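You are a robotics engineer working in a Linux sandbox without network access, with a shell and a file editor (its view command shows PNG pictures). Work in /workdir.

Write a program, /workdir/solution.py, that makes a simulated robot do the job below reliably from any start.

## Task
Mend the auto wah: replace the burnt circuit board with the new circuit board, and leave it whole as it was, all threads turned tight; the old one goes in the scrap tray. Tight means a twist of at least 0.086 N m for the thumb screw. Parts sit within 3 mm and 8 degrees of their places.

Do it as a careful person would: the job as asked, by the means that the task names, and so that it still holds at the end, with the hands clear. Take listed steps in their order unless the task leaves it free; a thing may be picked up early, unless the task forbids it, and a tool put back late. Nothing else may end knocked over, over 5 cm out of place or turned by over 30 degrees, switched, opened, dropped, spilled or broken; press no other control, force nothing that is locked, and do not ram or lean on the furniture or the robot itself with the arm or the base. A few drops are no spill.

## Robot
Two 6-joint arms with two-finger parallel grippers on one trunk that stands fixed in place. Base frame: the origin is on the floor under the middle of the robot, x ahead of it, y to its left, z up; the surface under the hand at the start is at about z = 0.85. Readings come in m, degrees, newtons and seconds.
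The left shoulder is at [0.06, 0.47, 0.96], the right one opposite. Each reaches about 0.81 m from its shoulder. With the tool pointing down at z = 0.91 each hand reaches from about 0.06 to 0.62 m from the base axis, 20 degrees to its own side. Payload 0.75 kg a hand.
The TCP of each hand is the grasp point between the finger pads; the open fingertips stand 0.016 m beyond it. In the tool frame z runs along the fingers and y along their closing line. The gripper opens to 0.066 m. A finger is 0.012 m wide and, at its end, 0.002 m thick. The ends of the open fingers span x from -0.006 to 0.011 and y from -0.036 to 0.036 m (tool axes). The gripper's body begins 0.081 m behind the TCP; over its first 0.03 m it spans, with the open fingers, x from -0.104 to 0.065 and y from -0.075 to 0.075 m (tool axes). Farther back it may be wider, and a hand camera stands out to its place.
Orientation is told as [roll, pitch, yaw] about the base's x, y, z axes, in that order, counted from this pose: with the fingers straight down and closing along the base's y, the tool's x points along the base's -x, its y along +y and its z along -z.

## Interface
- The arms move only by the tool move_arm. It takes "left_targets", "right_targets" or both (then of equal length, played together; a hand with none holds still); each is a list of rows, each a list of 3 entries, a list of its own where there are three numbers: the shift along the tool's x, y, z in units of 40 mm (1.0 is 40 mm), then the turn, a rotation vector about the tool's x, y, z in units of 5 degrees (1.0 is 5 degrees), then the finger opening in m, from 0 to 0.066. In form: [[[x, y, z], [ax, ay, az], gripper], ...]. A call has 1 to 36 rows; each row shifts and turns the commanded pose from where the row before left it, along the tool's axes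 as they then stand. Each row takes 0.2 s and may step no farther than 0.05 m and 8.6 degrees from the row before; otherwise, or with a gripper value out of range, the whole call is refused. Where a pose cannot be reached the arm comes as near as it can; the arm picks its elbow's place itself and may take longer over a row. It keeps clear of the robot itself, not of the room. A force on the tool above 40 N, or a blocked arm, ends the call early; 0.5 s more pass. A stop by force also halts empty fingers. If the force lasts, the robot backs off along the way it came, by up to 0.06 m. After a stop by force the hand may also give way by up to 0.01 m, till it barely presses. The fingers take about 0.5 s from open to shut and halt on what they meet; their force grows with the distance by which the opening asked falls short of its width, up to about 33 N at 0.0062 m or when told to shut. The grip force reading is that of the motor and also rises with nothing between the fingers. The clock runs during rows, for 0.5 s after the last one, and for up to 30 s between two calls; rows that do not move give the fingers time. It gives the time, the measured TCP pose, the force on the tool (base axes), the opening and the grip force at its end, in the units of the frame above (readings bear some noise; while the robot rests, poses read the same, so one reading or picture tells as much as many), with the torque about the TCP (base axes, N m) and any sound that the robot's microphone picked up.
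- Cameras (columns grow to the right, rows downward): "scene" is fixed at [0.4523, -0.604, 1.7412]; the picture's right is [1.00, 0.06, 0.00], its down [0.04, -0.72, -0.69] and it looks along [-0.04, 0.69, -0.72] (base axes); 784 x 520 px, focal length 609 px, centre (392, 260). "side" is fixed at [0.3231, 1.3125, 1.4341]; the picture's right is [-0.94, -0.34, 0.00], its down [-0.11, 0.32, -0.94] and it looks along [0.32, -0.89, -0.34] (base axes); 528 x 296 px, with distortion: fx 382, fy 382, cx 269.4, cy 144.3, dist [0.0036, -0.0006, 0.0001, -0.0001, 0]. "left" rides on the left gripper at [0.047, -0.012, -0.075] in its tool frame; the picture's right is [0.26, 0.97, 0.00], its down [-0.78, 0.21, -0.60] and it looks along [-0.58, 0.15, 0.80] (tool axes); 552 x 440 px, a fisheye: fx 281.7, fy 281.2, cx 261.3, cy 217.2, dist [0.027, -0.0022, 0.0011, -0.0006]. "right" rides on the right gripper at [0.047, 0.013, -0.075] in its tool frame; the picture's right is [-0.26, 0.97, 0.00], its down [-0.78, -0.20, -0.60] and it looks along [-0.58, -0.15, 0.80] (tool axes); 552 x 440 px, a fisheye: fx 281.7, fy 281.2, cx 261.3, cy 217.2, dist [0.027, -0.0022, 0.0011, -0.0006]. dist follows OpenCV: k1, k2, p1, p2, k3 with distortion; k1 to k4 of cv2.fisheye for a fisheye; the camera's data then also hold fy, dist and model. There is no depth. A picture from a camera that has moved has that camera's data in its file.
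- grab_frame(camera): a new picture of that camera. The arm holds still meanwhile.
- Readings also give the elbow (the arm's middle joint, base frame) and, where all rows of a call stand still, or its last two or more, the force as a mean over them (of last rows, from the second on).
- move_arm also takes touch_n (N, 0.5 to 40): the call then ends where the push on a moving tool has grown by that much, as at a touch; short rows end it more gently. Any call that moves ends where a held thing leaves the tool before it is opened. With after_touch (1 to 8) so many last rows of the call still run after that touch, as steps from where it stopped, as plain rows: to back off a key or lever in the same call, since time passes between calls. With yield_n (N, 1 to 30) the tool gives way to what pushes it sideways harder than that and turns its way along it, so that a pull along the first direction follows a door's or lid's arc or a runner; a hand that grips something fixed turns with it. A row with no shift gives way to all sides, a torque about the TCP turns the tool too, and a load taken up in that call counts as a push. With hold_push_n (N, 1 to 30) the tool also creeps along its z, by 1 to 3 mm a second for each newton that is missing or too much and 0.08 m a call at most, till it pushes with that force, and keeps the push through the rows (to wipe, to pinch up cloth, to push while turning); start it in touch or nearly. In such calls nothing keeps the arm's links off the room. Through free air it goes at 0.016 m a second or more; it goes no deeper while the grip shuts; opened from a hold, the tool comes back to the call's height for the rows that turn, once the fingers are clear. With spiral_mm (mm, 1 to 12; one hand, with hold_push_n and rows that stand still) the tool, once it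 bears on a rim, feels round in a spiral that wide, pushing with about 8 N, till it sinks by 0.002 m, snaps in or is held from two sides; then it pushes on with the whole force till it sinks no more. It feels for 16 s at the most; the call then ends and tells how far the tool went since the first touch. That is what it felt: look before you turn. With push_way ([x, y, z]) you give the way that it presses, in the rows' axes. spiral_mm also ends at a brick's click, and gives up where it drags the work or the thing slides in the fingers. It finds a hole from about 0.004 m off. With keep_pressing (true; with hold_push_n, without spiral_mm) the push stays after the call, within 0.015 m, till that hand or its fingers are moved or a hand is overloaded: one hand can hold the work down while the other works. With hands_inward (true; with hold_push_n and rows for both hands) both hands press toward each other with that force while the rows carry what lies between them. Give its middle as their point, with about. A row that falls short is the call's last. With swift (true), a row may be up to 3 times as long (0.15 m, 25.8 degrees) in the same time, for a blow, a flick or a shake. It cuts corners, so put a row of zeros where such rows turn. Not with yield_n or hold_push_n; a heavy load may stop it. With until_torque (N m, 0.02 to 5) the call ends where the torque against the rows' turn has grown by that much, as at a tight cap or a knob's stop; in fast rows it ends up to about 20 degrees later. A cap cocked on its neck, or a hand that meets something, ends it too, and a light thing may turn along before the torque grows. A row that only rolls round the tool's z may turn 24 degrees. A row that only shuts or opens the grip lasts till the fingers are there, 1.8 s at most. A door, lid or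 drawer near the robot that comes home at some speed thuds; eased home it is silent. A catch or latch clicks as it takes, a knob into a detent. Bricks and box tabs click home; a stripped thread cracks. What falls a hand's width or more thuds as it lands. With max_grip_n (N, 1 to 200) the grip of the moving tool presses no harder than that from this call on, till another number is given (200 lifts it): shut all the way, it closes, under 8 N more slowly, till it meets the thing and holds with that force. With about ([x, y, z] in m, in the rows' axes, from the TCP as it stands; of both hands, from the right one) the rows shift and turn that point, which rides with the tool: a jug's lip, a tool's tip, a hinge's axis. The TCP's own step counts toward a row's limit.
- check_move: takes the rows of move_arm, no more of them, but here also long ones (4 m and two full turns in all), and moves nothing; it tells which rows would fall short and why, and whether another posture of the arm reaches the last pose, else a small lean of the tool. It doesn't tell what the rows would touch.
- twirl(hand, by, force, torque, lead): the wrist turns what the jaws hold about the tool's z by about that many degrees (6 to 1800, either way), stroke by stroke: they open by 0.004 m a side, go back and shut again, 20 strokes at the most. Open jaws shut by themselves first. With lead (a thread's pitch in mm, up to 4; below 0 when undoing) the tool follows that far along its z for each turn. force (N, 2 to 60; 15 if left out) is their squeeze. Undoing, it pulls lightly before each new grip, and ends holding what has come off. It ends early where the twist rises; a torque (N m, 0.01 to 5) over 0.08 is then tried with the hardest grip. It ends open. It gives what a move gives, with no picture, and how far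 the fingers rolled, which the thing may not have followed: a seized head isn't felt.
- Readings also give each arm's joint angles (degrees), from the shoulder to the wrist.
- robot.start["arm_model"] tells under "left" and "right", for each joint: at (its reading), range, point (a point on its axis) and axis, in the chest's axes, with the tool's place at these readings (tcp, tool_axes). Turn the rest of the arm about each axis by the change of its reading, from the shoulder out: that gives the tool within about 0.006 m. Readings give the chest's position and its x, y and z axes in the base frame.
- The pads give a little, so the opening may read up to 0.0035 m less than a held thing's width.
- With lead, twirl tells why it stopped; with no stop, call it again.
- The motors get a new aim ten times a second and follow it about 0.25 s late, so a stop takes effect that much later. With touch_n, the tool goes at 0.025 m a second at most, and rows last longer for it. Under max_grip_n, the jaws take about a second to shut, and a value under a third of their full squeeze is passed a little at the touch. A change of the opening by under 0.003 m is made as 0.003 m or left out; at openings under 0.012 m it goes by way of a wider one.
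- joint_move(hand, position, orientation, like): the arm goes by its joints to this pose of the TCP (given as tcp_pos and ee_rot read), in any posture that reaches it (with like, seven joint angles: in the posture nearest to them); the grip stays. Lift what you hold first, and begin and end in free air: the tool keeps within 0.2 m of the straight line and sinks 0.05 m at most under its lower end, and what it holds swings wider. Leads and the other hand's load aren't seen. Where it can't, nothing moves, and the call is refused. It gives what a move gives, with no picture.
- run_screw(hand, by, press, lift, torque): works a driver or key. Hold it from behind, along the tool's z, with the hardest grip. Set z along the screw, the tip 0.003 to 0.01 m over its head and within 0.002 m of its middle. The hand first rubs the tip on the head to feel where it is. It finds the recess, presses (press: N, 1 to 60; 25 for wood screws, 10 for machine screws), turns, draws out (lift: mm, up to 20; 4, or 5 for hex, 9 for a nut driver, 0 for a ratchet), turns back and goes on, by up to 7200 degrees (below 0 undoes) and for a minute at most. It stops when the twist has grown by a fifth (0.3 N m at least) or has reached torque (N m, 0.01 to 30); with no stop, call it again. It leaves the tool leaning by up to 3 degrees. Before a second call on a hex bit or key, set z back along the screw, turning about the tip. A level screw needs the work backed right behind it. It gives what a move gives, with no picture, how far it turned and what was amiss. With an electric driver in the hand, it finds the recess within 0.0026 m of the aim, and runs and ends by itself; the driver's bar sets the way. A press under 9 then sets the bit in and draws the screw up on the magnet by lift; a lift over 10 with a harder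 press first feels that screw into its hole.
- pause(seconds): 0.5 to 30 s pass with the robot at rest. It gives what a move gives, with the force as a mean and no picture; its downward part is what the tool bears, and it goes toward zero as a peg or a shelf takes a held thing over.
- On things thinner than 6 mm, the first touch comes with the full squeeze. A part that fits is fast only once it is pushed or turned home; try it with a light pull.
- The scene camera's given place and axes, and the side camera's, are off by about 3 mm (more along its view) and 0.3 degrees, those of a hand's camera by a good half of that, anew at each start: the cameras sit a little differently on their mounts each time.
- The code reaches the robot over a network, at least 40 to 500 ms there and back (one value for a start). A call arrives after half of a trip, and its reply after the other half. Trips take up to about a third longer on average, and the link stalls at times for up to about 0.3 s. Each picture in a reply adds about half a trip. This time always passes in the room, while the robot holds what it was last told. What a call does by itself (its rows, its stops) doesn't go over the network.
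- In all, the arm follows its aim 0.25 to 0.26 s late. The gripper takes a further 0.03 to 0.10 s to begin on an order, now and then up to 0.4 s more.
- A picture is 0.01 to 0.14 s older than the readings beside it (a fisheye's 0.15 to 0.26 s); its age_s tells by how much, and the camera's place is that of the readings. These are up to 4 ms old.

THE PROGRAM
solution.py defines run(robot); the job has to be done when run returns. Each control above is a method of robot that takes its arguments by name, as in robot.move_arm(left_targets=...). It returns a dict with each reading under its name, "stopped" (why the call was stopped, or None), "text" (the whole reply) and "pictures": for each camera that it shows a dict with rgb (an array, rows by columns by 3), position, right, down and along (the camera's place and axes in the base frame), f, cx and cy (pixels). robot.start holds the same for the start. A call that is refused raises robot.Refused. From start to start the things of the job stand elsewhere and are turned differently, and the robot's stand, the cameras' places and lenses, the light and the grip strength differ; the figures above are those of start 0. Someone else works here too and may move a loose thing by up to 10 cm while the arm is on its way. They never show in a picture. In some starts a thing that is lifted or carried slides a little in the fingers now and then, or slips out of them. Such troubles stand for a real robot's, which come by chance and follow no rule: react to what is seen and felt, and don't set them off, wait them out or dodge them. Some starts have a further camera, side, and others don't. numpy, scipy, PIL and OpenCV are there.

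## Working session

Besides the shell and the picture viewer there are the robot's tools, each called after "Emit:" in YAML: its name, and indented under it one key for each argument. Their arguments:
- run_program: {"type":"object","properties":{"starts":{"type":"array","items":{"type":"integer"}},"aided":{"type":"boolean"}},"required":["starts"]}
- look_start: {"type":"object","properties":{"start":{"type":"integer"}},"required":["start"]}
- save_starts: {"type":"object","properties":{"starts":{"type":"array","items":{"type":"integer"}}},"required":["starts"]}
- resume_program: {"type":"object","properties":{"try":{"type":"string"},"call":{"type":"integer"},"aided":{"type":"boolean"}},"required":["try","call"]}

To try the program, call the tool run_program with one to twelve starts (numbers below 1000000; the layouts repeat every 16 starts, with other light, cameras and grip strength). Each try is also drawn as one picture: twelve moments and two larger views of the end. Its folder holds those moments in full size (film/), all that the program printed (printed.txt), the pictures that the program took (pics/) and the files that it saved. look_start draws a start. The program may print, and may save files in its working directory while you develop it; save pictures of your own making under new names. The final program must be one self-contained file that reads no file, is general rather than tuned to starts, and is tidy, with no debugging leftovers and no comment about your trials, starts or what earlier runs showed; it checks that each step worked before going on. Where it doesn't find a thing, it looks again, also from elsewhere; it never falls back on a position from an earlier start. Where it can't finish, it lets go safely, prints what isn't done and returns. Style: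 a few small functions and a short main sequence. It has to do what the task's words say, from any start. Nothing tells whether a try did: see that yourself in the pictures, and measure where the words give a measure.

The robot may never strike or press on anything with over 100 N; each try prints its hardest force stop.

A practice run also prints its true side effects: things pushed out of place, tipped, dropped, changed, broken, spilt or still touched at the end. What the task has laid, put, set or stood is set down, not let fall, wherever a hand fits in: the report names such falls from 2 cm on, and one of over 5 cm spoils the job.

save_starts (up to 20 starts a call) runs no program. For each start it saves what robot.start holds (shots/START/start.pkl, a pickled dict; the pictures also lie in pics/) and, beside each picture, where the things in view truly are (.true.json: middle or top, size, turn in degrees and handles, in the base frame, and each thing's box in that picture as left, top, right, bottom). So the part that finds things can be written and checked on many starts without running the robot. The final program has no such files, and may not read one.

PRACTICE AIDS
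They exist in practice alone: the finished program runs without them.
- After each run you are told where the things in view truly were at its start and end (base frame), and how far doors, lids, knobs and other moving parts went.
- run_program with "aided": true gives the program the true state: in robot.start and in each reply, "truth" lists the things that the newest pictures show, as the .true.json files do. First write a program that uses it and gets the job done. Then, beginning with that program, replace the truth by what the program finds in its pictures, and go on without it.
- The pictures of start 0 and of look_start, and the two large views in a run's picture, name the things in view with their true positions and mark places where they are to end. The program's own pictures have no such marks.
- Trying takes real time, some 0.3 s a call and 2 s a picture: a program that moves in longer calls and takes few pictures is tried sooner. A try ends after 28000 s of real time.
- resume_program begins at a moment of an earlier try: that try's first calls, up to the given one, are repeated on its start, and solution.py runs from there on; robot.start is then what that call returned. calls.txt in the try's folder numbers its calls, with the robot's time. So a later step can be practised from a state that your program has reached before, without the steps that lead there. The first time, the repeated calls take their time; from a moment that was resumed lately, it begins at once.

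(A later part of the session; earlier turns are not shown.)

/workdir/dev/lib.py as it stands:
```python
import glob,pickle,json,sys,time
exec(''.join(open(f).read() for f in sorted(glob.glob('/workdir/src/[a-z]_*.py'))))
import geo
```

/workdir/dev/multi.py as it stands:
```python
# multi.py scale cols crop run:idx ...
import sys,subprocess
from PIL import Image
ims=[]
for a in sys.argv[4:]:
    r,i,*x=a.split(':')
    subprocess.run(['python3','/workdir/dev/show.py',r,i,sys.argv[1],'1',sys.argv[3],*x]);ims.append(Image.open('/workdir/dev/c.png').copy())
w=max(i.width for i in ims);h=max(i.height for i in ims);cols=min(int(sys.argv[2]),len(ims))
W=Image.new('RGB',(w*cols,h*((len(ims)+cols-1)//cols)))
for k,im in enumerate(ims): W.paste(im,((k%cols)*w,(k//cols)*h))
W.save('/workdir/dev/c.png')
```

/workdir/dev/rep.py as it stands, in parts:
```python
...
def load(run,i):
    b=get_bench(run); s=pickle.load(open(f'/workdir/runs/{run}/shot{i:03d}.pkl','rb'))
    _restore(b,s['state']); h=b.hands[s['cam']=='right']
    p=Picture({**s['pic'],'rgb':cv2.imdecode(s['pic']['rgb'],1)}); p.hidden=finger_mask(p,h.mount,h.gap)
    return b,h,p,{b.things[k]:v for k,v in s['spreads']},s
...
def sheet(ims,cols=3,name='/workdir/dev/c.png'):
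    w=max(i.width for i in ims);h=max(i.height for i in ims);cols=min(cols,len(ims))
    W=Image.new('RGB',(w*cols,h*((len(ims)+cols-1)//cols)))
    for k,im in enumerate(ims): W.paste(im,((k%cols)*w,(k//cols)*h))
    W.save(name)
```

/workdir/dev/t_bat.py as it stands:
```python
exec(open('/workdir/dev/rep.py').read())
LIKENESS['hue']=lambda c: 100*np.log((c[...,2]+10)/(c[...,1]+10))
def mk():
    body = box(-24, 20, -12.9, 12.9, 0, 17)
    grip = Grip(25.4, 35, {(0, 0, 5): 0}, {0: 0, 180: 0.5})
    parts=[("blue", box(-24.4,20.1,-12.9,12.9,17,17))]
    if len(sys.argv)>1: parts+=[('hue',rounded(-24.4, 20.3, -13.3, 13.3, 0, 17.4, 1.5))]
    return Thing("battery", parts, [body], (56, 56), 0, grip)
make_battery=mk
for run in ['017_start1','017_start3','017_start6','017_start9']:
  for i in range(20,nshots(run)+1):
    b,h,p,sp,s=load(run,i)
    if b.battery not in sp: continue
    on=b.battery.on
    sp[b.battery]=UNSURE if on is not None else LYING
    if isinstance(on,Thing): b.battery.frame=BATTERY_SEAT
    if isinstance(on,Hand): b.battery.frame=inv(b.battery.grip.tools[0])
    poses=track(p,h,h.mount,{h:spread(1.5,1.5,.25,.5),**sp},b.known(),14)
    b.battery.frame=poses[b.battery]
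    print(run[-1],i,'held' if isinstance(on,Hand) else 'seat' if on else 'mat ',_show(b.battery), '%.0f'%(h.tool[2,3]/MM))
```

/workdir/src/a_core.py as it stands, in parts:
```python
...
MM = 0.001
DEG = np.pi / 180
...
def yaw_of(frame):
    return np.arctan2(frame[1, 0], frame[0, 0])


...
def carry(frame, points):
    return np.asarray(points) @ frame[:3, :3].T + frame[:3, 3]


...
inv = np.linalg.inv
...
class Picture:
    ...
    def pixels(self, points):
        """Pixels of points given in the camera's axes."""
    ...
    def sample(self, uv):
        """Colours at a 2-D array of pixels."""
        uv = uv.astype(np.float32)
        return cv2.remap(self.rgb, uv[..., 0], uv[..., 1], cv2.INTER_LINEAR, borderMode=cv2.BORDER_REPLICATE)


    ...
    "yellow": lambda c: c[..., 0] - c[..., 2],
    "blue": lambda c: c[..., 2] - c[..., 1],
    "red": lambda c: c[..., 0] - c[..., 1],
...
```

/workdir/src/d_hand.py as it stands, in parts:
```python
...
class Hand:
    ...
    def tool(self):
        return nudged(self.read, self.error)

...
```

View /workdir/dev/c.png

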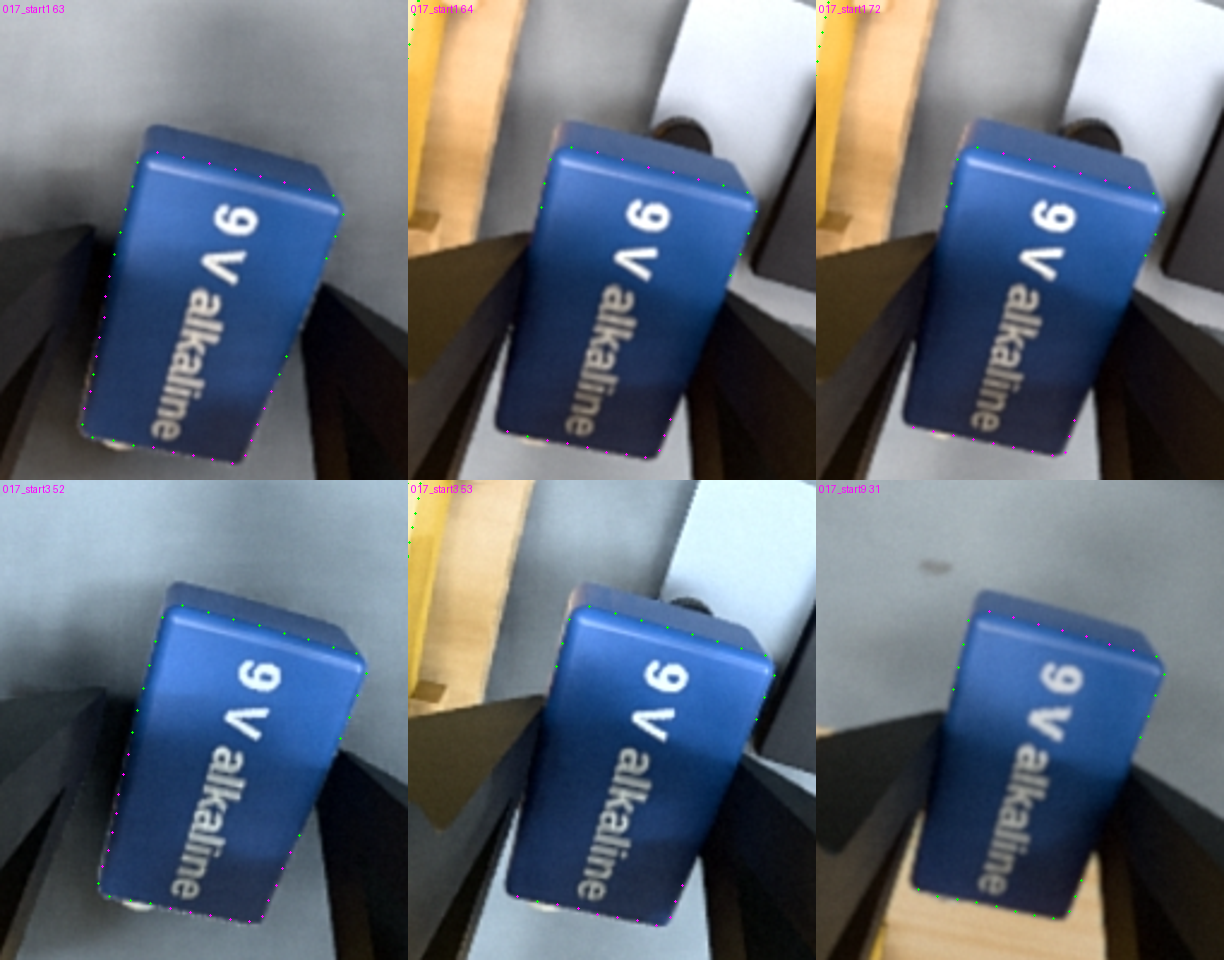

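```bash
cd /workdir && sed -i 's|"blue": lambda c: c\[..., 2\] - c\[..., 1\],|"blue": lambda c: 2 * c[..., 2] - c[..., 1] - c[..., 0],|' src/a_core.py && python3 dev/t_bat.py | sed 's/battery //' | awk '{printf "%-62s", $0; if (NR%2==0) print ""}' | head -40; python3 dev/multi.py 0.9 3 - 017_start9:36 017_start9:37 017_start9:39 017_start9:40 017_start6:36 017_start6:38
```

```text
1 27 seat 0.98 [-0.4, -15.7, 1.6] [0.4, 0.9, 0.2] 972         1 28 seat 1.00 [0.5, -16.1, 1.4] [-0.7, -1.5, -0.1] 924       
1 29 seat 0.95 [0.1, -16.0, 0.9] [-0.3, -0.1, -0.0] 907       1 30 held 1.00 [-1.3, -0.3, -21.7] [-0.8, 0.2, -0.2] 977      
1 31 mat  1.00 [512.7, 265.0, 850.0] [0.0, 0.0, 0.2] 902      1 61 mat  1.00 [512.2, 264.5, 850.0] [0.0, 0.0, -0.8] 974     
1 62 mat  1.00 [513.0, 265.0, 850.0] [0.0, 0.0, -0.1] 889     1 63 mat  0.82 [512.8, 265.0, 850.0] [0.0, 0.0, -0.0] 870     
1 64 held 0.69 [-2.2, 0.0, -20.6] [-0.4, 1.0, 0.5] 969        1 65 held 1.00 [-2.0, -0.1, -20.0] [-0.6, 0.1, 0.3] 935       
1 66 held 1.00 [-2.1, -0.2, -19.9] [-0.8, 0.2, 0.2] 915       1 67 held 1.00 [-2.0, -0.3, -20.0] [-1.1, 0.6, -0.1] 905      
1 68 seat 0.98 [0.1, -16.0, 1.0] [-0.2, 0.3, 0.0] 939         1 69 seat 1.00 [-0.1, -15.9, 1.3] [0.3, 0.4, 0.1] 965         
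1 70 seat 1.00 [0.7, -16.1, 1.0] [-0.0, -1.2, -0.1] 923       1 71 seat 0.95 [0.6, -16.1, 0.4] [-0.4, -0.6, -0.0] 906       
1 72 held 0.76 [-2.7, 0.1, -21.2] [0.6, 3.0, 0.3] 969         1 73 held 1.00 [-2.5, 0.0, -20.6] [0.6, 1.9, 0.3] 935         
1 74 held 1.00 [-2.5, -0.0, -20.6] [0.6, 2.1, 0.1] 918        1 75 held 0.96 [-2.3, 0.3, -21.0] [1.2, 2.0, 0.1] 906         
1 76 seat 0.91 [0.8, -16.0, 2.4] [-2.3, -4.5, -0.4] 942       1 77 seat 1.00 [-0.9, -15.3, 1.6] [-0.0, 1.1, -0.1] 977       
1 78 seat 1.00 [-0.7, -15.3, 0.8] [0.1, 0.6, 0.1] 926         1 79 seat 0.79 [0.5, -16.1, 2.2] [-2.1, -3.4, -0.8] 906       
1 80 held 0.96 [-4.4, -0.2, -22.6] [-0.2, -2.5, -0.5] 968     1 81 held 1.00 [-4.2, -0.1, -21.8] [0.3, -3.4, -0.4] 937      
1 82 held 1.00 [-4.2, -0.1, -21.9] [0.3, -3.4, -0.4] 919      1 83 held 0.96 [-4.2, 0.1, -22.1] [0.8, -3.0, -0.6] 910       
1 84 seat 0.98 [-0.5, -15.3, 1.0] [1.0, -0.0, -0.4] 945       1 85 seat 1.00 [-0.7, -15.4, 1.6] [0.4, 0.6, -0.5] 977        
1 86 seat 1.00 [-0.5, -15.3, 0.8] [0.6, 0.3, -0.5] 927        1 87 seat 0.80 [-0.0, -16.3, 1.6] [-1.7, -1.4, -1.1] 907      
1 88 held 0.89 [-5.1, 0.0, -22.7] [-0.1, -1.5, -0.0] 968      1 89 held 1.00 [-4.9, 0.0, -21.9] [0.4, -2.5, -0.3] 935       
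1 90 held 1.00 [-4.8, 0.1, -22.2] [0.5, -2.4, -0.3] 917       1 91 held 1.00 [-4.9, -0.1, -22.2] [-0.1, -2.0, -0.4] 909     
1 92 seat 0.98 [-0.7, -15.3, 0.9] [0.5, 0.5, 0.1] 944         3 27 seat 1.00 [-0.2, -15.7, 1.6] [-0.2, 0.9, 0.1] 975        
3 28 seat 0.95 [0.8, -16.4, 1.7] [-2.4, -2.0, -0.1] 923       3 29 seat 0.93 [0.2, -16.4, 1.0] [-1.9, -0.2, 0.0] 907        
3 30 held 1.00 [-1.8, -0.5, -21.9] [-1.4, 0.4, -0.5] 967      3 31 mat  1.00 [463.2, 215.9, 850.0] [0.0, 0.0, 0.4] 903      
3 50 mat  1.00 [461.9, 216.0, 850.0] [0.0, 0.0, -0.4] 976     3 51 mat  1.00 [462.5, 216.8, 850.0] [0.0, 0.0, 0.2] 889      
3 52 mat  0.85 [462.5, 216.5, 850.0] [0.0, 0.0, 0.2] 872      3 53 held 0.80 [-1.8, -0.1, -21.5] [-0.4, 1.3, 0.0] 969       
3 54 held 1.00 [-1.5, -0.2, -21.0] [-0.8, 0.1, 0.1] 933       3 55 held 1.00 [-1.4, -0.3, -21.1] [-1.1, 0.0, -0.0] 916      
3 56 held 0.88 [-1.4, -0.4, -21.2] [-1.5, 0.2, -0.2] 906      3 57 seat 0.86 [0.6, -17.2, 3.5] [-4.8, -3.6, -0.2] 939       
3 58 seat 1.00 [-0.7, -15.5, 1.3] [-0.2, 1.0, 0.3] 975        3 59 seat 0.89 [0.7, -17.1, 2.7] [-4.6, -3.6, -0.4] 922       
3 60 seat 0.84 [0.5, -17.7, 3.5] [-6.0, -3.1, -0.5] 924       3 61 seat 0.88 [-0.0, -15.9, 0.8] [-0.7, -0.7, -0.2] 905      
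3 62 held 0.81 [-4.5, 0.3, -20.0] [0.1, 0.1, -0.3] 969        3 63 held 1.00 [-4.2, -0.1, -19.6] [-0.4, -1.1, -0.7] 932     
3 64 held 1.00 [-4.1, -0.2, -19.7] [-0.8, -1.2, -0.7] 917     3 65 held 1.00 [-5.3, -0.1, -19.0] [-0.6, 7.9, -0.1] 906      
3 66 seat 0.95 [0.7, -16.1, 0.9] [0.0, 0.5, 0.0] 938          3 67 seat 0.98 [0.5, -16.1, 1.2] [0.1, 0.8, -0.0] 972         
3 68 seat 0.95 [1.3, -16.7, 1.2] [-1.6, -1.4, -0.3] 923       3 69 seat 0.90 [0.7, -16.7, 0.8] [-1.4, 0.3, -0.3] 905        
3 70 held 0.74 [-4.3, 0.7, -20.4] [0.8, 1.0, 0.8] 971         3 71 held 1.00 [-4.4, -0.3, -19.6] [-1.6, 0.9, 0.1] 935       
3 72 held 1.00 [-4.2, -0.1, -19.8] [-0.9, 0.5, 0.1] 920       3 73 held 1.00 [-5.2, -0.2, -19.3] [-1.4, 7.9, -0.1] 909      
3 74 seat 0.82 [-0.7, -17.1, 4.3] [-1.1, -0.7, -1.5] 939      3 75 seat 1.00 [-3.6, -15.9, 2.4] [1.8, 6.9, -1.2] 977        
3 76 seat 0.73 [-0.9, -17.3, 5.3] [-1.4, -0.9, -2.0] 932      6 27 seat 1.00 [-0.2, -15.2, 1.6] [0.1, 0.7, -0.3] 974        
6 28 seat 0.98 [1.1, -15.1, 1.9] [0.6, -2.9, -0.2] 925        6 29 seat 1.00 [0.6, -15.6, 0.6] [-0.4, -0.6, -0.6] 907       
6 30 held 0.89 [-2.8, -0.1, -22.3] [0.2, 0.4, -0.0] 967       6 31 mat  1.00 [342.3, -173.8, 850.0] [0.0, 0.0, -0.0] 907    
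9 28 seat 0.95 [-0.4, -15.0, 1.9] [0.7, 0.5, 0.1] 971         9 29 seat 1.00 [0.9, -16.0, 2.2] [-2.1, -2.4, -0.2] 923       
9 30 seat 0.90 [0.1, -15.5, 1.0] [-0.6, 0.2, 0.1] 907         9 31 held 1.00 [-2.3, -0.5, -24.4] [-1.5, 0.0, -0.2] 974      
9 32 mat  0.95 [469.2, 320.6, 850.0] [0.0, 0.0, 0.9] 911      
```

View /workdir/dev/c.png

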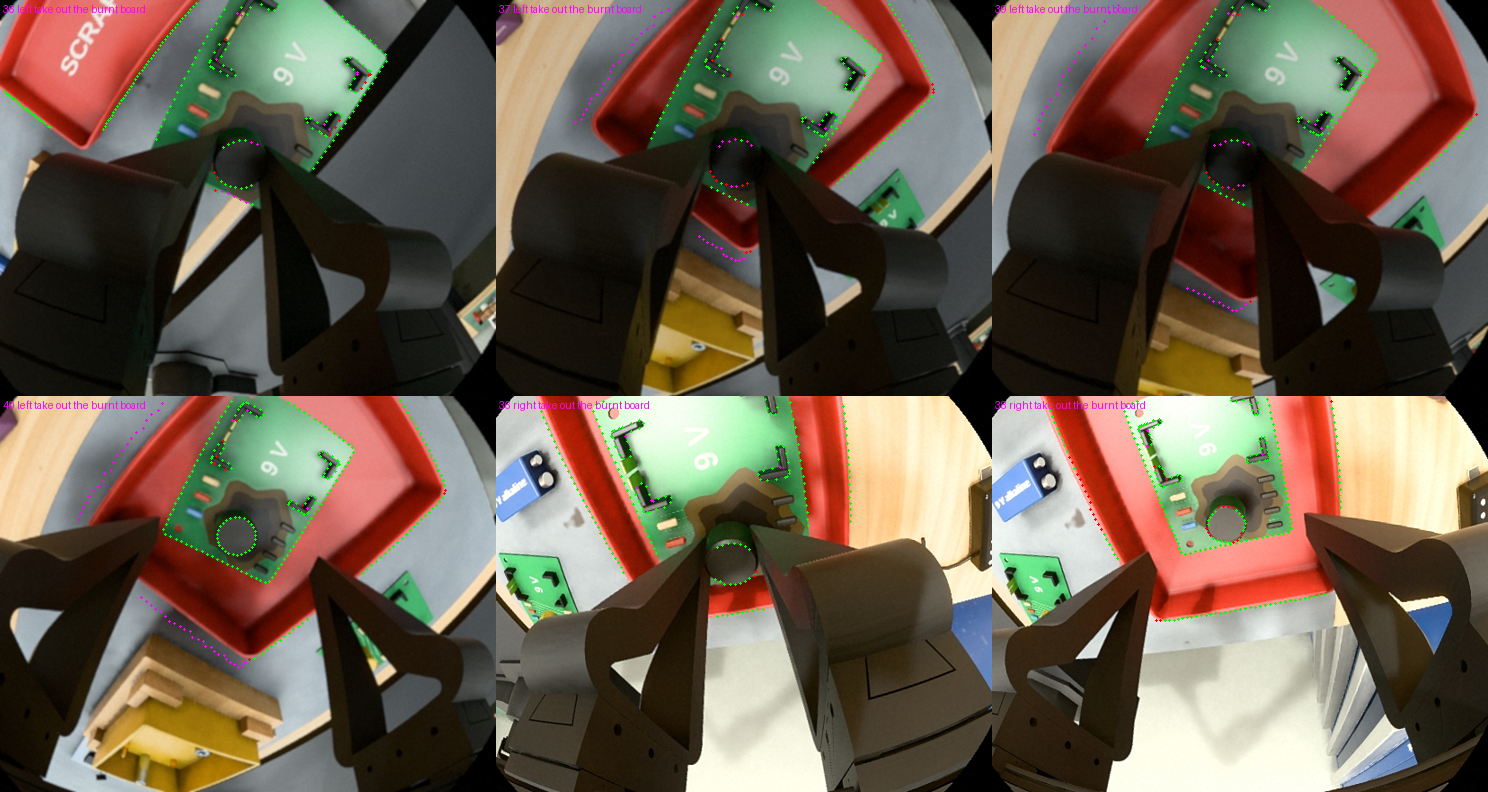

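```bash
cd /workdir && sed -i 's|"blue": lambda c: 2 \* c\[..., 2\] - c\[..., 1\] - c\[..., 0\],|"blue": lambda c: 2 * (c[..., 2] - c[..., 1]),|' src/a_core.py && python3 dev/t_bat.py | sed 's/battery //' | awk '{printf "%-62s", $0; if (NR%2==0) print ""}' | head -40; python3 - <<'E'
import json,collections
d=collections.defaultdict(list)
for k in range(16):
    t=json.load(open(f'/workdir/shots/{k}/pics/000_scene.true.json'))
    if k==0: print(json.dumps(t)[:300])
    t=t if isinstance(t,list) else t['things']
    for x in t:
        if 'size' in x: d[x['name']].append(tuple(round(v*1000) for v in x['size']))
for n,v in d.items():
    if len(v)>10: print(n,collections.Counter(v).most_common())
print([n for n,v in d.items() if len(v)<=10])
E
```

```text
1 27 seat 1.00 [-0.4, -15.6, 2.1] [1.1, 0.6, 0.2] 972         1 28 seat 1.00 [0.2, -16.3, 1.8] [-0.9, -0.8, 0.0] 924        
1 29 seat 0.98 [0.0, -16.2, 1.0] [-0.7, -0.0, -0.1] 907       1 30 held 1.00 [-1.4, -0.3, -21.7] [-0.7, 0.4, -0.2] 977      
1 31 mat  1.00 [512.7, 265.0, 850.0] [0.0, 0.0, 0.2] 902      1 61 mat  1.00 [512.1, 264.5, 850.0] [0.0, 0.0, -0.8] 974     
1 62 mat  1.00 [513.0, 265.0, 850.0] [0.0, 0.0, -0.1] 889     1 63 mat  0.88 [512.8, 265.0, 850.0] [0.0, 0.0, -0.1] 870     
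1 64 held 0.69 [-2.2, 0.2, -20.5] [-0.2, 1.0, 0.7] 969        1 65 held 0.96 [-2.2, -0.2, -19.6] [-0.7, 0.4, 0.5] 935       
1 66 held 1.00 [-2.2, -0.2, -19.7] [-0.5, 0.3, 0.3] 915       1 67 held 1.00 [-2.1, -0.2, -19.8] [-0.5, 0.8, 0.2] 905       
1 68 seat 0.98 [0.2, -15.9, 1.6] [0.2, -0.2, 0.1] 939         1 69 seat 1.00 [-0.1, -15.9, 2.0] [0.6, 0.3, 0.3] 965         
1 70 seat 0.98 [0.3, -16.0, 1.4] [0.3, -0.6, 0.2] 923         1 71 seat 1.00 [0.3, -15.9, 0.7] [0.2, -0.2, 0.2] 906         
1 72 held 0.76 [-2.7, 0.3, -21.2] [1.1, 2.8, 0.4] 969         1 73 held 1.00 [-2.6, 0.0, -20.3] [0.9, 2.1, 0.3] 935         
1 74 held 1.00 [-2.5, 0.0, -20.5] [0.8, 2.1, 0.2] 918         1 75 held 1.00 [-2.3, 0.1, -20.8] [0.8, 2.0, 0.1] 906         
1 76 seat 0.95 [-0.7, -15.4, 1.7] [-0.1, -0.1, 0.1] 942       1 77 seat 1.00 [-0.9, -15.2, 1.8] [0.2, 1.0, -0.0] 977        
1 78 seat 0.98 [-0.7, -15.2, 1.2] [0.7, 0.3, 0.0] 926         1 79 seat 0.88 [-0.4, -16.9, 2.4] [-4.7, -1.1, -0.5] 906      
1 80 held 0.96 [-4.4, -0.1, -22.4] [-0.0, -2.6, -0.5] 968     1 81 held 0.96 [-4.4, -0.1, -21.6] [0.5, -3.2, -0.3] 937      
1 82 held 1.00 [-4.3, -0.0, -21.7] [0.7, -3.3, -0.4] 919      1 83 held 1.00 [-4.3, 0.1, -21.8] [1.0, -2.9, -0.4] 910       
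1 84 seat 0.98 [-0.6, -15.4, 1.7] [1.0, -0.2, -0.4] 945       1 85 seat 1.00 [-0.7, -15.4, 2.1] [0.6, 0.4, -0.5] 977        
1 86 seat 1.00 [-0.5, -15.2, 1.2] [1.3, 0.1, -0.5] 927        1 87 seat 0.95 [-0.4, -16.1, 1.4] [-1.0, -0.4, -0.8] 907      
1 88 held 0.86 [-5.1, -0.0, -22.5] [0.0, -1.5, -0.0] 968      1 89 held 1.00 [-5.0, -0.0, -21.8] [0.6, -2.3, -0.3] 935      
1 90 held 1.00 [-5.0, 0.0, -21.9] [0.6, -2.3, -0.3] 917       1 91 held 1.00 [-5.0, -0.1, -22.0] [-0.1, -2.0, -0.2] 909     
1 92 seat 1.00 [-0.8, -15.3, 1.6] [0.7, 0.5, 0.1] 944         3 27 seat 1.00 [-0.2, -15.6, 1.8] [0.4, 0.7, 0.1] 975         
3 28 seat 0.93 [0.4, -16.1, 1.2] [-1.3, -0.6, 0.1] 923        3 29 seat 0.95 [0.2, -16.3, 1.1] [-1.7, -0.1, -0.0] 907       
3 30 held 1.00 [-1.9, -0.5, -21.9] [-1.3, 0.6, -0.5] 967      3 31 mat  1.00 [463.2, 215.8, 850.0] [0.0, 0.0, 0.4] 903      
3 50 mat  1.00 [461.9, 216.0, 850.0] [0.0, 0.0, -0.4] 976     3 51 mat  1.00 [462.4, 216.8, 850.0] [0.0, 0.0, 0.2] 889      
3 52 mat  0.90 [462.5, 216.5, 850.0] [0.0, 0.0, 0.2] 872      3 53 held 0.80 [-1.8, -0.0, -21.4] [-0.3, 1.2, 0.1] 969       
3 54 held 1.00 [-1.7, -0.4, -20.6] [-0.9, 0.4, 0.2] 933       3 55 held 1.00 [-1.6, -0.3, -20.8] [-1.1, 0.2, 0.1] 916       
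3 56 held 0.88 [-1.5, -0.3, -21.0] [-1.1, 0.3, -0.1] 906      3 57 seat 0.98 [-0.4, -15.7, 1.1] [-0.5, 0.2, 0.4] 939        
3 58 seat 1.00 [-0.9, -15.5, 1.7] [0.2, 1.1, 0.2] 975         3 59 seat 1.00 [-0.3, -15.7, 0.8] [-0.2, 0.1, 0.2] 922        
3 60 seat 1.00 [-0.3, -15.5, 0.6] [0.5, 0.3, 0.1] 924         3 61 seat 0.93 [-0.2, -15.9, 0.9] [-0.8, -0.3, -0.0] 905      
3 62 held 0.81 [-4.5, 0.2, -19.9] [-0.1, 0.1, -0.3] 969       3 63 held 0.96 [-3.1, 0.8, -20.9] [1.7, 2.9, 0.5] 932         
3 64 held 1.00 [-4.2, -0.1, -19.5] [-0.3, -0.9, -0.6] 917     3 65 held 1.00 [-5.4, -0.1, -18.7] [-0.7, 8.1, 0.0] 906       
3 66 seat 1.00 [0.7, -16.2, 1.2] [0.1, 0.4, 0.1] 938          3 67 seat 1.00 [0.5, -16.0, 1.6] [0.9, 0.6, 0.0] 972          
3 68 seat 0.98 [0.9, -16.6, 1.3] [-1.1, -0.4, -0.0] 923       3 69 seat 1.00 [0.6, -16.8, 1.0] [-1.5, 0.5, -0.2] 905        
3 70 held 0.73 [-4.4, 0.3, -20.1] [-0.1, 1.2, 0.5] 971        3 71 held 0.96 [-4.7, -0.4, -19.2] [-1.1, 1.3, 0.3] 935       
3 72 held 1.00 [-4.4, -0.2, -19.5] [-1.1, 0.8, 0.1] 920       3 73 held 1.00 [-5.3, -0.1, -19.3] [-1.1, 8.0, -0.0] 909      
3 74 seat 0.82 [-1.0, -17.1, 4.7] [-1.1, -0.1, -1.3] 939      3 75 seat 1.00 [-3.6, -15.9, 2.6] [2.2, 6.9, -1.1] 977        
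3 76 seat 0.82 [-1.1, -17.6, 5.7] [-1.9, -0.6, -2.0] 932      6 27 seat 1.00 [-0.3, -15.4, 2.0] [-0.3, 0.6, -0.4] 974       
6 28 seat 0.91 [0.3, -15.3, 1.8] [0.4, -0.8, -0.5] 925        6 29 seat 0.95 [0.3, -15.5, 1.0] [-0.5, -0.4, -0.5] 907       
6 30 held 1.00 [-2.9, -0.1, -22.3] [0.3, 0.7, -0.1] 967       6 31 mat  1.00 [342.3, -173.8, 850.0] [0.0, 0.0, -0.0] 907    
9 28 seat 0.95 [-0.3, -15.1, 2.2] [0.9, 0.0, -0.0] 971        9 29 seat 0.93 [0.3, -15.2, 1.4] [0.5, -0.4, 0.0] 923         
9 30 seat 0.98 [-0.1, -15.6, 1.3] [-0.7, 0.4, 0.1] 907        9 31 held 1.00 [-2.4, -0.4, -24.3] [-1.3, 0.2, -0.2] 974      
9 32 mat  0.95 [469.1, 320.5, 850.0] [0.0, 0.0, 0.9] 911      {"time_s": 0.0, "things": [{"name": "new circuit board", "centre": [0.299, -0.129, 0.859], "size": [0.09, 0.066, 0.018], "yaw": 97.0, "tilt": 0, "foot_top_z": [0.85, 0.868], "box": [292, 399, 334, 452]}, {"name": "back plate", "centre": [0.36, 0.07, 0.912], "size": [0.119, 0.094, 0.014], "yaw": -90.
new circuit board [((90, 66, 18), 16)]
back plate [((119, 94, 14), 16)]
thumb screw [((16, 16, 22), 32)]
wah scrap [((144, 109), 16)]
wah pedal case [((119, 94, 50), 16)]
scrap tray [((150, 115, 28), 16)]
nine-volt battery [((26, 17, 48), 40)]
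tip tinner tin lid [((44, 43, 6), 12)]
guitar pick [((25, 32, 2), 12)]
battery tester [((110, 70, 30), 13)]
['tip tinner tin', 'spare pickup', 'desoldering wick', 'old tone pot']
```

```bash
cd /workdir && cat > dev/t_tray.py <<'E'
exec(open('/workdir/dev/rep.py').read())
ims=[]
for run,i in [('017_start9',36),('017_start9',37),('017_start9',40),('017_start6',36),('017_start6',38)]:
    b,h,p,sp,s=load(run,i)
    print([ (t['centre'],t['yaw'],t['tilt']) for t in s['truth'] if 'scrap tray' in t['name']], b.tray.frame[:3,3], yaw_of(b.tray.frame)/DEG)
    cam=h.tool@h.mount
    # rectify at rim height
    g=np.stack(np.meshgrid(np.arange(90,-90,-.5),np.arange(100,-100,-.5),[28.],indexing='ij'),-1)[:,:,0]*MM
    uv=p.pixels(carry(inv(cam)@b.tray.frame,g)); v=p.sample(uv).clip(0,255).astype(np.uint8)
    im=Image.fromarray(v); D=ImageDraw.Draw(im); D.rectangle([(100-75)*2,(90-57.5)*2,(100+75)*2,(90+57.5)*2],outline=(0,255,255)); ims.append(im)
sheet(ims,3)
E
python3 dev/t_tray.py
```

```text
[([0.422, -0.024, 0.864], -95.0, 0)] [ 0.4198 -0.0179  0.85  ] 174.97689396996597
[([0.422, -0.024, 0.864], -95.0, 0)] [ 0.4372 -0.0154  0.85  ] 178.83624036906042
[([0.422, -0.024, 0.864], -95.0, 0)] [ 0.4372 -0.0154  0.85  ] 178.83624036906042
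[([0.455, -0.208, 0.864], -90.0, 0)] [ 0.4556 -0.2087  0.85  ] 179.5165216733469
[([0.456, -0.208, 0.864], -90.0, 0)] [ 0.4556 -0.2087  0.85  ] 179.5165216733469
```

View /workdir/dev/c.png

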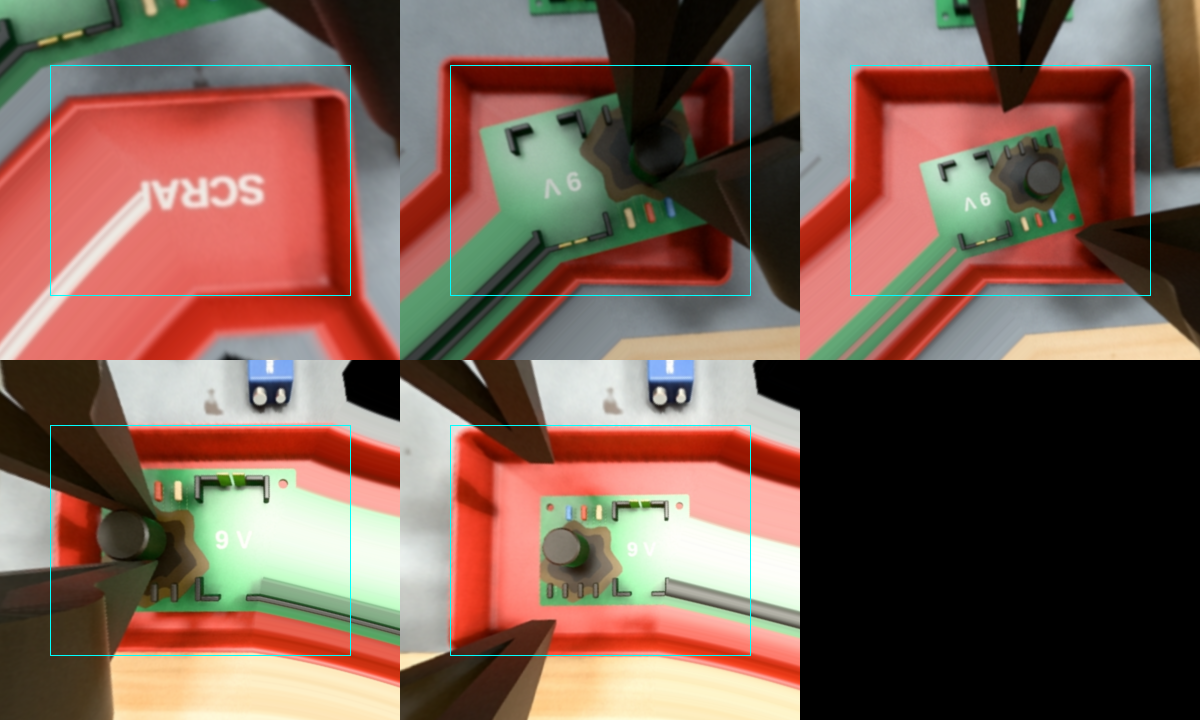

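```bash
cd /workdir && grep -n "LOOK\|STEP\|PLAN\|TRUE\|lowered\|screw at\|turned\|opened" runs/017_start1/log.txt | cut -c1-250 | awk '/put the back plate/,/tighten the second/' | cut -d: -f2- | grep -v "TRUE \(new\|burnt\|blue\|scrap\|wah scrap\)" | head -70; python3 dev/multi.py 0.9 3 - 017_start1:96 017_start1:97 017_start1:98 017_start1:99 017_start1:100 017_start1:101
```

```text
=== STEP put the back plate on #497 t=682
   PLAN back plate left yaw 0 lean 0 to case [0. 0. 0.] 0 cost 0.00
   LOOK 93 #501 left [ 0.3 -0.9  0.5  0.9 -1.2  0.5] plate 0.99 [406.7, 294.6, 853.0] [0.0, 0.0, -0.6] | screw 1.00 [-0.1, 50.9, 8.4] [0.0, 0.0, 0.0] | screw 1.00 [0.2, -51.2, 8.7] [0.0, 0.0, 0.0]
   PLAN back plate left yaw 0 lean 0 to case [0. 0. 0.] 0 cost 0.00
   LOOK 94 #505 left [ 0.1 -1.4  0.5  0.7 -1.1  0.2] plate 0.99 [406.7, 294.6, 853.0] [0.0, 0.0, -0.6] | screw 1.00 [-0.2, 50.9, 8.4] [0.0, 0.0, 0.0] | screw 0.84 [0.1, -51.2, 8.4] [0.0, 0.0, 0.0]
   LOOK 95 #508 left [ 0.  -1.6  0.2  0.7 -1.   0.1] plate 0.97 [406.7, 294.6, 853.0] [0.0, 0.0, -0.6] | screw 0.80 [-0.3, 51.0, 8.5] [0.0, 0.0, 0.0] | screw 0.83 [0.1, -51.3, 8.4] [0.0, 0.0, 0.0]
   LOOK 96 #518 left [ 0.8 -0.2 -0.   0.8 -1.   0.4] case 0.92 [408.9, 120.4, 908.0] [0.0, 0.0, -0.2] | plate 0.90 [-1.6, -0.1, -21.2] [0.3, 0.1, 0.0]
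   lowered to [-0.2  1.2 -0.5  0.4 -0.4  0.2]
   LOOK 97 #522 left [ 1.  -0.2 -0.   0.8 -1.   0.1] plate 0.96 [-1.5, -0.1, -21.3] [0.4, -0.0, 0.1] | case 1.00 [408.9, 120.4, 908.0] [0.0, 0.0, -0.2]
   lowered to [ 0.8 -0.1  3.3  0.3 -0.6  0. ]
   LOOK 98 #527 left [ 0.5 -0.2 -0.   0.8 -1.   0. ] plate 0.95 [-1.6, -0.1, -21.2] [0.4, -0.0, 0.0] | case 1.00 [408.9, 120.4, 908.0] [0.0, 0.0, -0.2]
   lowered to [ 0.6  0.2 -0.6  0.3 -0.6 -0.1]
   LOOK 99 #538 left [ 0.  -0.2 -0.   0.8 -1.   0.1] plate 0.96 [-1.7, -0.1, -21.2] [0.5, 0.8, 0.0] | case 1.00 [408.9, 120.4, 908.0] [0.0, 0.0, -0.2]
   TRUE back plate [0.41, 0.12, 0.912] -90.0 0 [0.905, 0.919]
   TRUE thumb screw [0.41, 0.171, 0.914] 23.0 0 [0.903, 0.925]
   TRUE thumb screw [0.41, 0.069, 0.914] 30.0 0 [0.903, 0.925]
   TRUE wah pedal case [0.41, 0.12, 0.883] -90.0 0 [0.858, 0.908]
   LOOK 100 #544 left [ 0.2 -0.4  0.2  0.8 -1.   0.2] plate 0.89 [-0.2, 0.2, -0.4] [0.4, 0.3, -0.1] | screw 1.00 [-0.4, 51.1, 7.3] [0.0, 0.0, 0.0] | screw 0.93 [0.0, -51.0, 5.5] [0.0, 0.0, 0.0]
   TRUE back plate [0.41, 0.12, 0.912] -90.0 0 [0.905, 0.919]
   TRUE thumb screw [0.41, 0.171, 0.914] 23.0 0 [0.903, 0.925]
   TRUE thumb screw [0.41, 0.069, 0.914] 30.0 0 [0.903, 0.925]
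   TRUE wah pedal case [0.41, 0.12, 0.883] -90.0 0 [0.858, 0.908]
=== STEP tighten the first screw #545 t=732
   LOOK 101 #549 left [ 0.5 -0.2  0.7  1.3 -1.   0.1] plate 0.93 [-0.2, 0.2, -0.4] [0.4, 0.3, -0.1] | screw 0.97 [-0.5, 51.3, 7.1] [0.0, 0.0, 0.0] | screw 0.94 [-0.1, -51.0, 6.2] [0.0, 0.0, 0.0]
   LOOK 102 #552 left [ 0.3 -0.2  0.5  1.4 -0.9  0.1] plate 0.97 [-0.2, 0.2, -0.4] [0.4, 0.3, -0.1] | screw 1.00 [-0.5, 51.3, 7.1] [0.0, 0.0, 0.0] | screw 0.91 [-0.2, -51.0, 6.4] [0.0, 0.0, 0.0]
   LOOK 103 #557 left [-0.1 -0.1  0.8  1.4 -0.9 -0.1] plate 0.94 [-0.2, 0.2, -0.4] [0.4, 0.3, -0.1] | screw 0.88 [-0.3, 51.3, 6.9] [0.0, 0.0, 0.0] | screw 0.60 [-0.2, -50.8, 2.8] [0.0, 0.0, 0.0]
   screw at [-0.28 51.29  6.9 ]
#560 turned left t=750.0 tool [0.4083 0.1719 0.9341] [1.2, 0.1, 155.3] F [1.0, -0.9, 6.1] T [0.03, 0.07, 0.03] gap 0.0144 32.2 
   TRUE back plate [0.41, 0.12, 0.912] -90.0 0 [0.905, 0.919]
   TRUE thumb screw [0.41, 0.171, 0.913] 54.0 0 [0.903, 0.924]
   TRUE thumb screw [0.41, 0.069, 0.914] 30.0 0 [0.903, 0.925]
   TRUE wah pedal case [0.41, 0.12, 0.883] -90.0 0 [0.858, 0.908]
   LOOK 104 #564 left [-0.2 -0.1  0.6  1.5 -0.9 -0.1] plate 0.90 [-0.2, 0.2, -0.4] [0.4, 0.3, -0.1] | screw 0.81 [-0.3, 51.1, 6.5] [0.0, 0.0, 0.0] | screw 0.67 [-0.1, -50.9, 2.6] [0.0, 0.0, 0.0]
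   screw at [-0.28 51.14  6.47]
#567 turned left t=761.2 tool [0.4082 0.1718 0.933 ] [1.1, 0.4, 155.7] F [-1.6, 0.8, 2.0] T [-0.23, 0.08, 0.06] gap 0.0144 33.2 
   TRUE back plate [0.41, 0.12, 0.912] -90.0 0 [0.905, 0.919]
   TRUE thumb screw [0.409, 0.171, 0.913] 83.0 0 [0.902, 0.923]
   TRUE thumb screw [0.41, 0.069, 0.914] 30.0 0 [0.903, 0.925]
   TRUE wah pedal case [0.409, 0.12, 0.883] -90.0 0 [0.858, 0.908]
   LOOK 105 #571 left [-0.3  0.2  0.7  1.5 -0.8 -0.1] plate 0.96 [-0.2, 0.2, -0.4] [0.4, 0.3, -0.1] | screw 0.84 [-0.3, 51.0, 6.1] [0.0, 0.0, 0.0] | screw 0.77 [-0.1, -50.9, 2.7] [0.0, 0.0, 0.0]
   screw at [-0.3  50.95  6.11]
#576 turned left t=774.1 tool [0.4093 0.1718 0.9328] [1.3, 0.4, 155.4] F [0.1, -0.9, 5.0] T [0.19, 0.23, 0.0] gap 0.0144 33.2 
   TRUE back plate [0.41, 0.12, 0.912] -90.0 0 [0.905, 0.919]
   TRUE thumb screw [0.41, 0.171, 0.912] 114.0 0 [0.901, 0.923]
   TRUE thumb screw [0.41, 0.069, 0.914] 30.0 0 [0.903, 0.925]
   TRUE wah pedal case [0.41, 0.12, 0.883] -90.0 0 [0.858, 0.908]
   LOOK 106 #580 left [-0.4 -0.4  0.6  1.5 -0.6 -0. ] plate 0.90 [-0.2, 0.2, -0.4] [0.4, 0.3, -0.1] | screw 0.84 [-0.3, 50.7, 5.1] [0.0, 0.0, 0.0] | screw 0.67 [-0.1, -50.8, 2.9] [0.0, 0.0, 0.0]
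   screw at [-0.29 50.74  5.1 ]
#583 turned left t=785.3 tool [0.4086 0.1715 0.9318] [1.3, 0.1, 155.4] F [0.9, -2.4, 4.3] T [0.11, 0.24, 0.01] gap 0.0144 33.1 
   TRUE back plate [0.41, 0.12, 0.912] -90.0 0 [0.905, 0.919]
   TRUE thumb screw [0.41, 0.171, 0.911] 144.0 0 [0.901, 0.922]
   TRUE thumb screw [0.41, 0.069, 0.914] 30.0 0 [0.903, 0.925]
   TRUE wah pedal case [0.41, 0.12, 0.883] -90.0 0 [0.858, 0.908]
   LOOK 107 #587 left [-0.5 -0.5  0.4  1.5 -0.5 -0.2] plate 0.90 [-0.2, 0.2, -0.4] [0.4, 0.3, -0.1] | screw 0.84 [-0.2, 50.7, 4.7] [0.0, 0.0, 0.0] | screw 0.69 [-0.0, -50.9, 3.0] [0.0, 0.0, 0.0]
   screw at [-0.19 50.65  4.69]
#590 turned left t=800.6 tool [0.4079 0.1714 0.9308] [1.3, 0.0, 155.5] F [-1.4, 0.9, 3.8] T [-0.01, -0.17, -0.02] gap 0.0144 33.0 
   TRUE back plate [0.41, 0.12, 0.912] -90.0 0 [0.905, 0.919]
   TRUE thumb screw [0.41, 0.171, 0.911] 174.0 0 [0.9, 0.921]
   TRUE thumb screw [0.41, 0.069, 0.914] 30.0 0 [0.903, 0.925]
   TRUE wah pedal case [0.41, 0.12, 0.883] -90.0 0 [0.858, 0.908]
   LOOK 108 #594 left [-0.2 -0.4  0.4  1.6 -0.5 -0.2] plate 0.91 [-0.2, 0.2, -0.4] [0.4, 0.3, -0.1] | screw 0.88 [-0.1, 50.5, 4.2] [0.0, 0.0, 0.0] | screw 0.69 [0.1, -50.9, 2.7] [0.0, 0.0, 0.0]
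   screw at [-0.11 50.53  4.19]
#598 turned left t=816.8 tool [0.4105 0.1708 0.9298] [1.5, 0.3, 155.4] F [6.1, -4.2, 8.1] T [0.29, 0.27, 0.01] gap 0.0144 32.7 
   TRUE back plate [0.41, 0.12, 0.912] -90.0 0 [0.905, 0.919]
   TRUE thumb screw [0.41, 0.171, 0.91] -156.0 0 [0.899, 0.921]
   TRUE thumb screw [0.41, 0.069, 0.914] 30.0 0 [0.903, 0.925]
   TRUE wah pedal case [0.41, 0.12, 0.883] -90.0 0 [0.858, 0.908]
   LOOK 109 #602 left [-0.3 -0.1  0.5  1.6 -0.4  0. ] plate 0.91 [-0.2, 0.2, -0.4] [0.4, 0.3, -0.1] | screw 0.91 [-0.1, 50.5, 3.7] [0.0, 0.0, 0.0] | screw 0.62 [0.1, -50.9, 2.9] [0.0, 0.0, 0.0]
   screw at [-0.07 50.47  3.66]
#605 turned left t=830.2 tool [0.4093 0.1723 0.9296] [-0.8, -1.1, -86.7] F [2.1, -0.6, 0.7] T [-0.05, 0.05, -0.11] gap 0.0144 33.2 stopped in row 24 (left hand): the torque grew by the amount asked; the commanded pose is now the measured one
```

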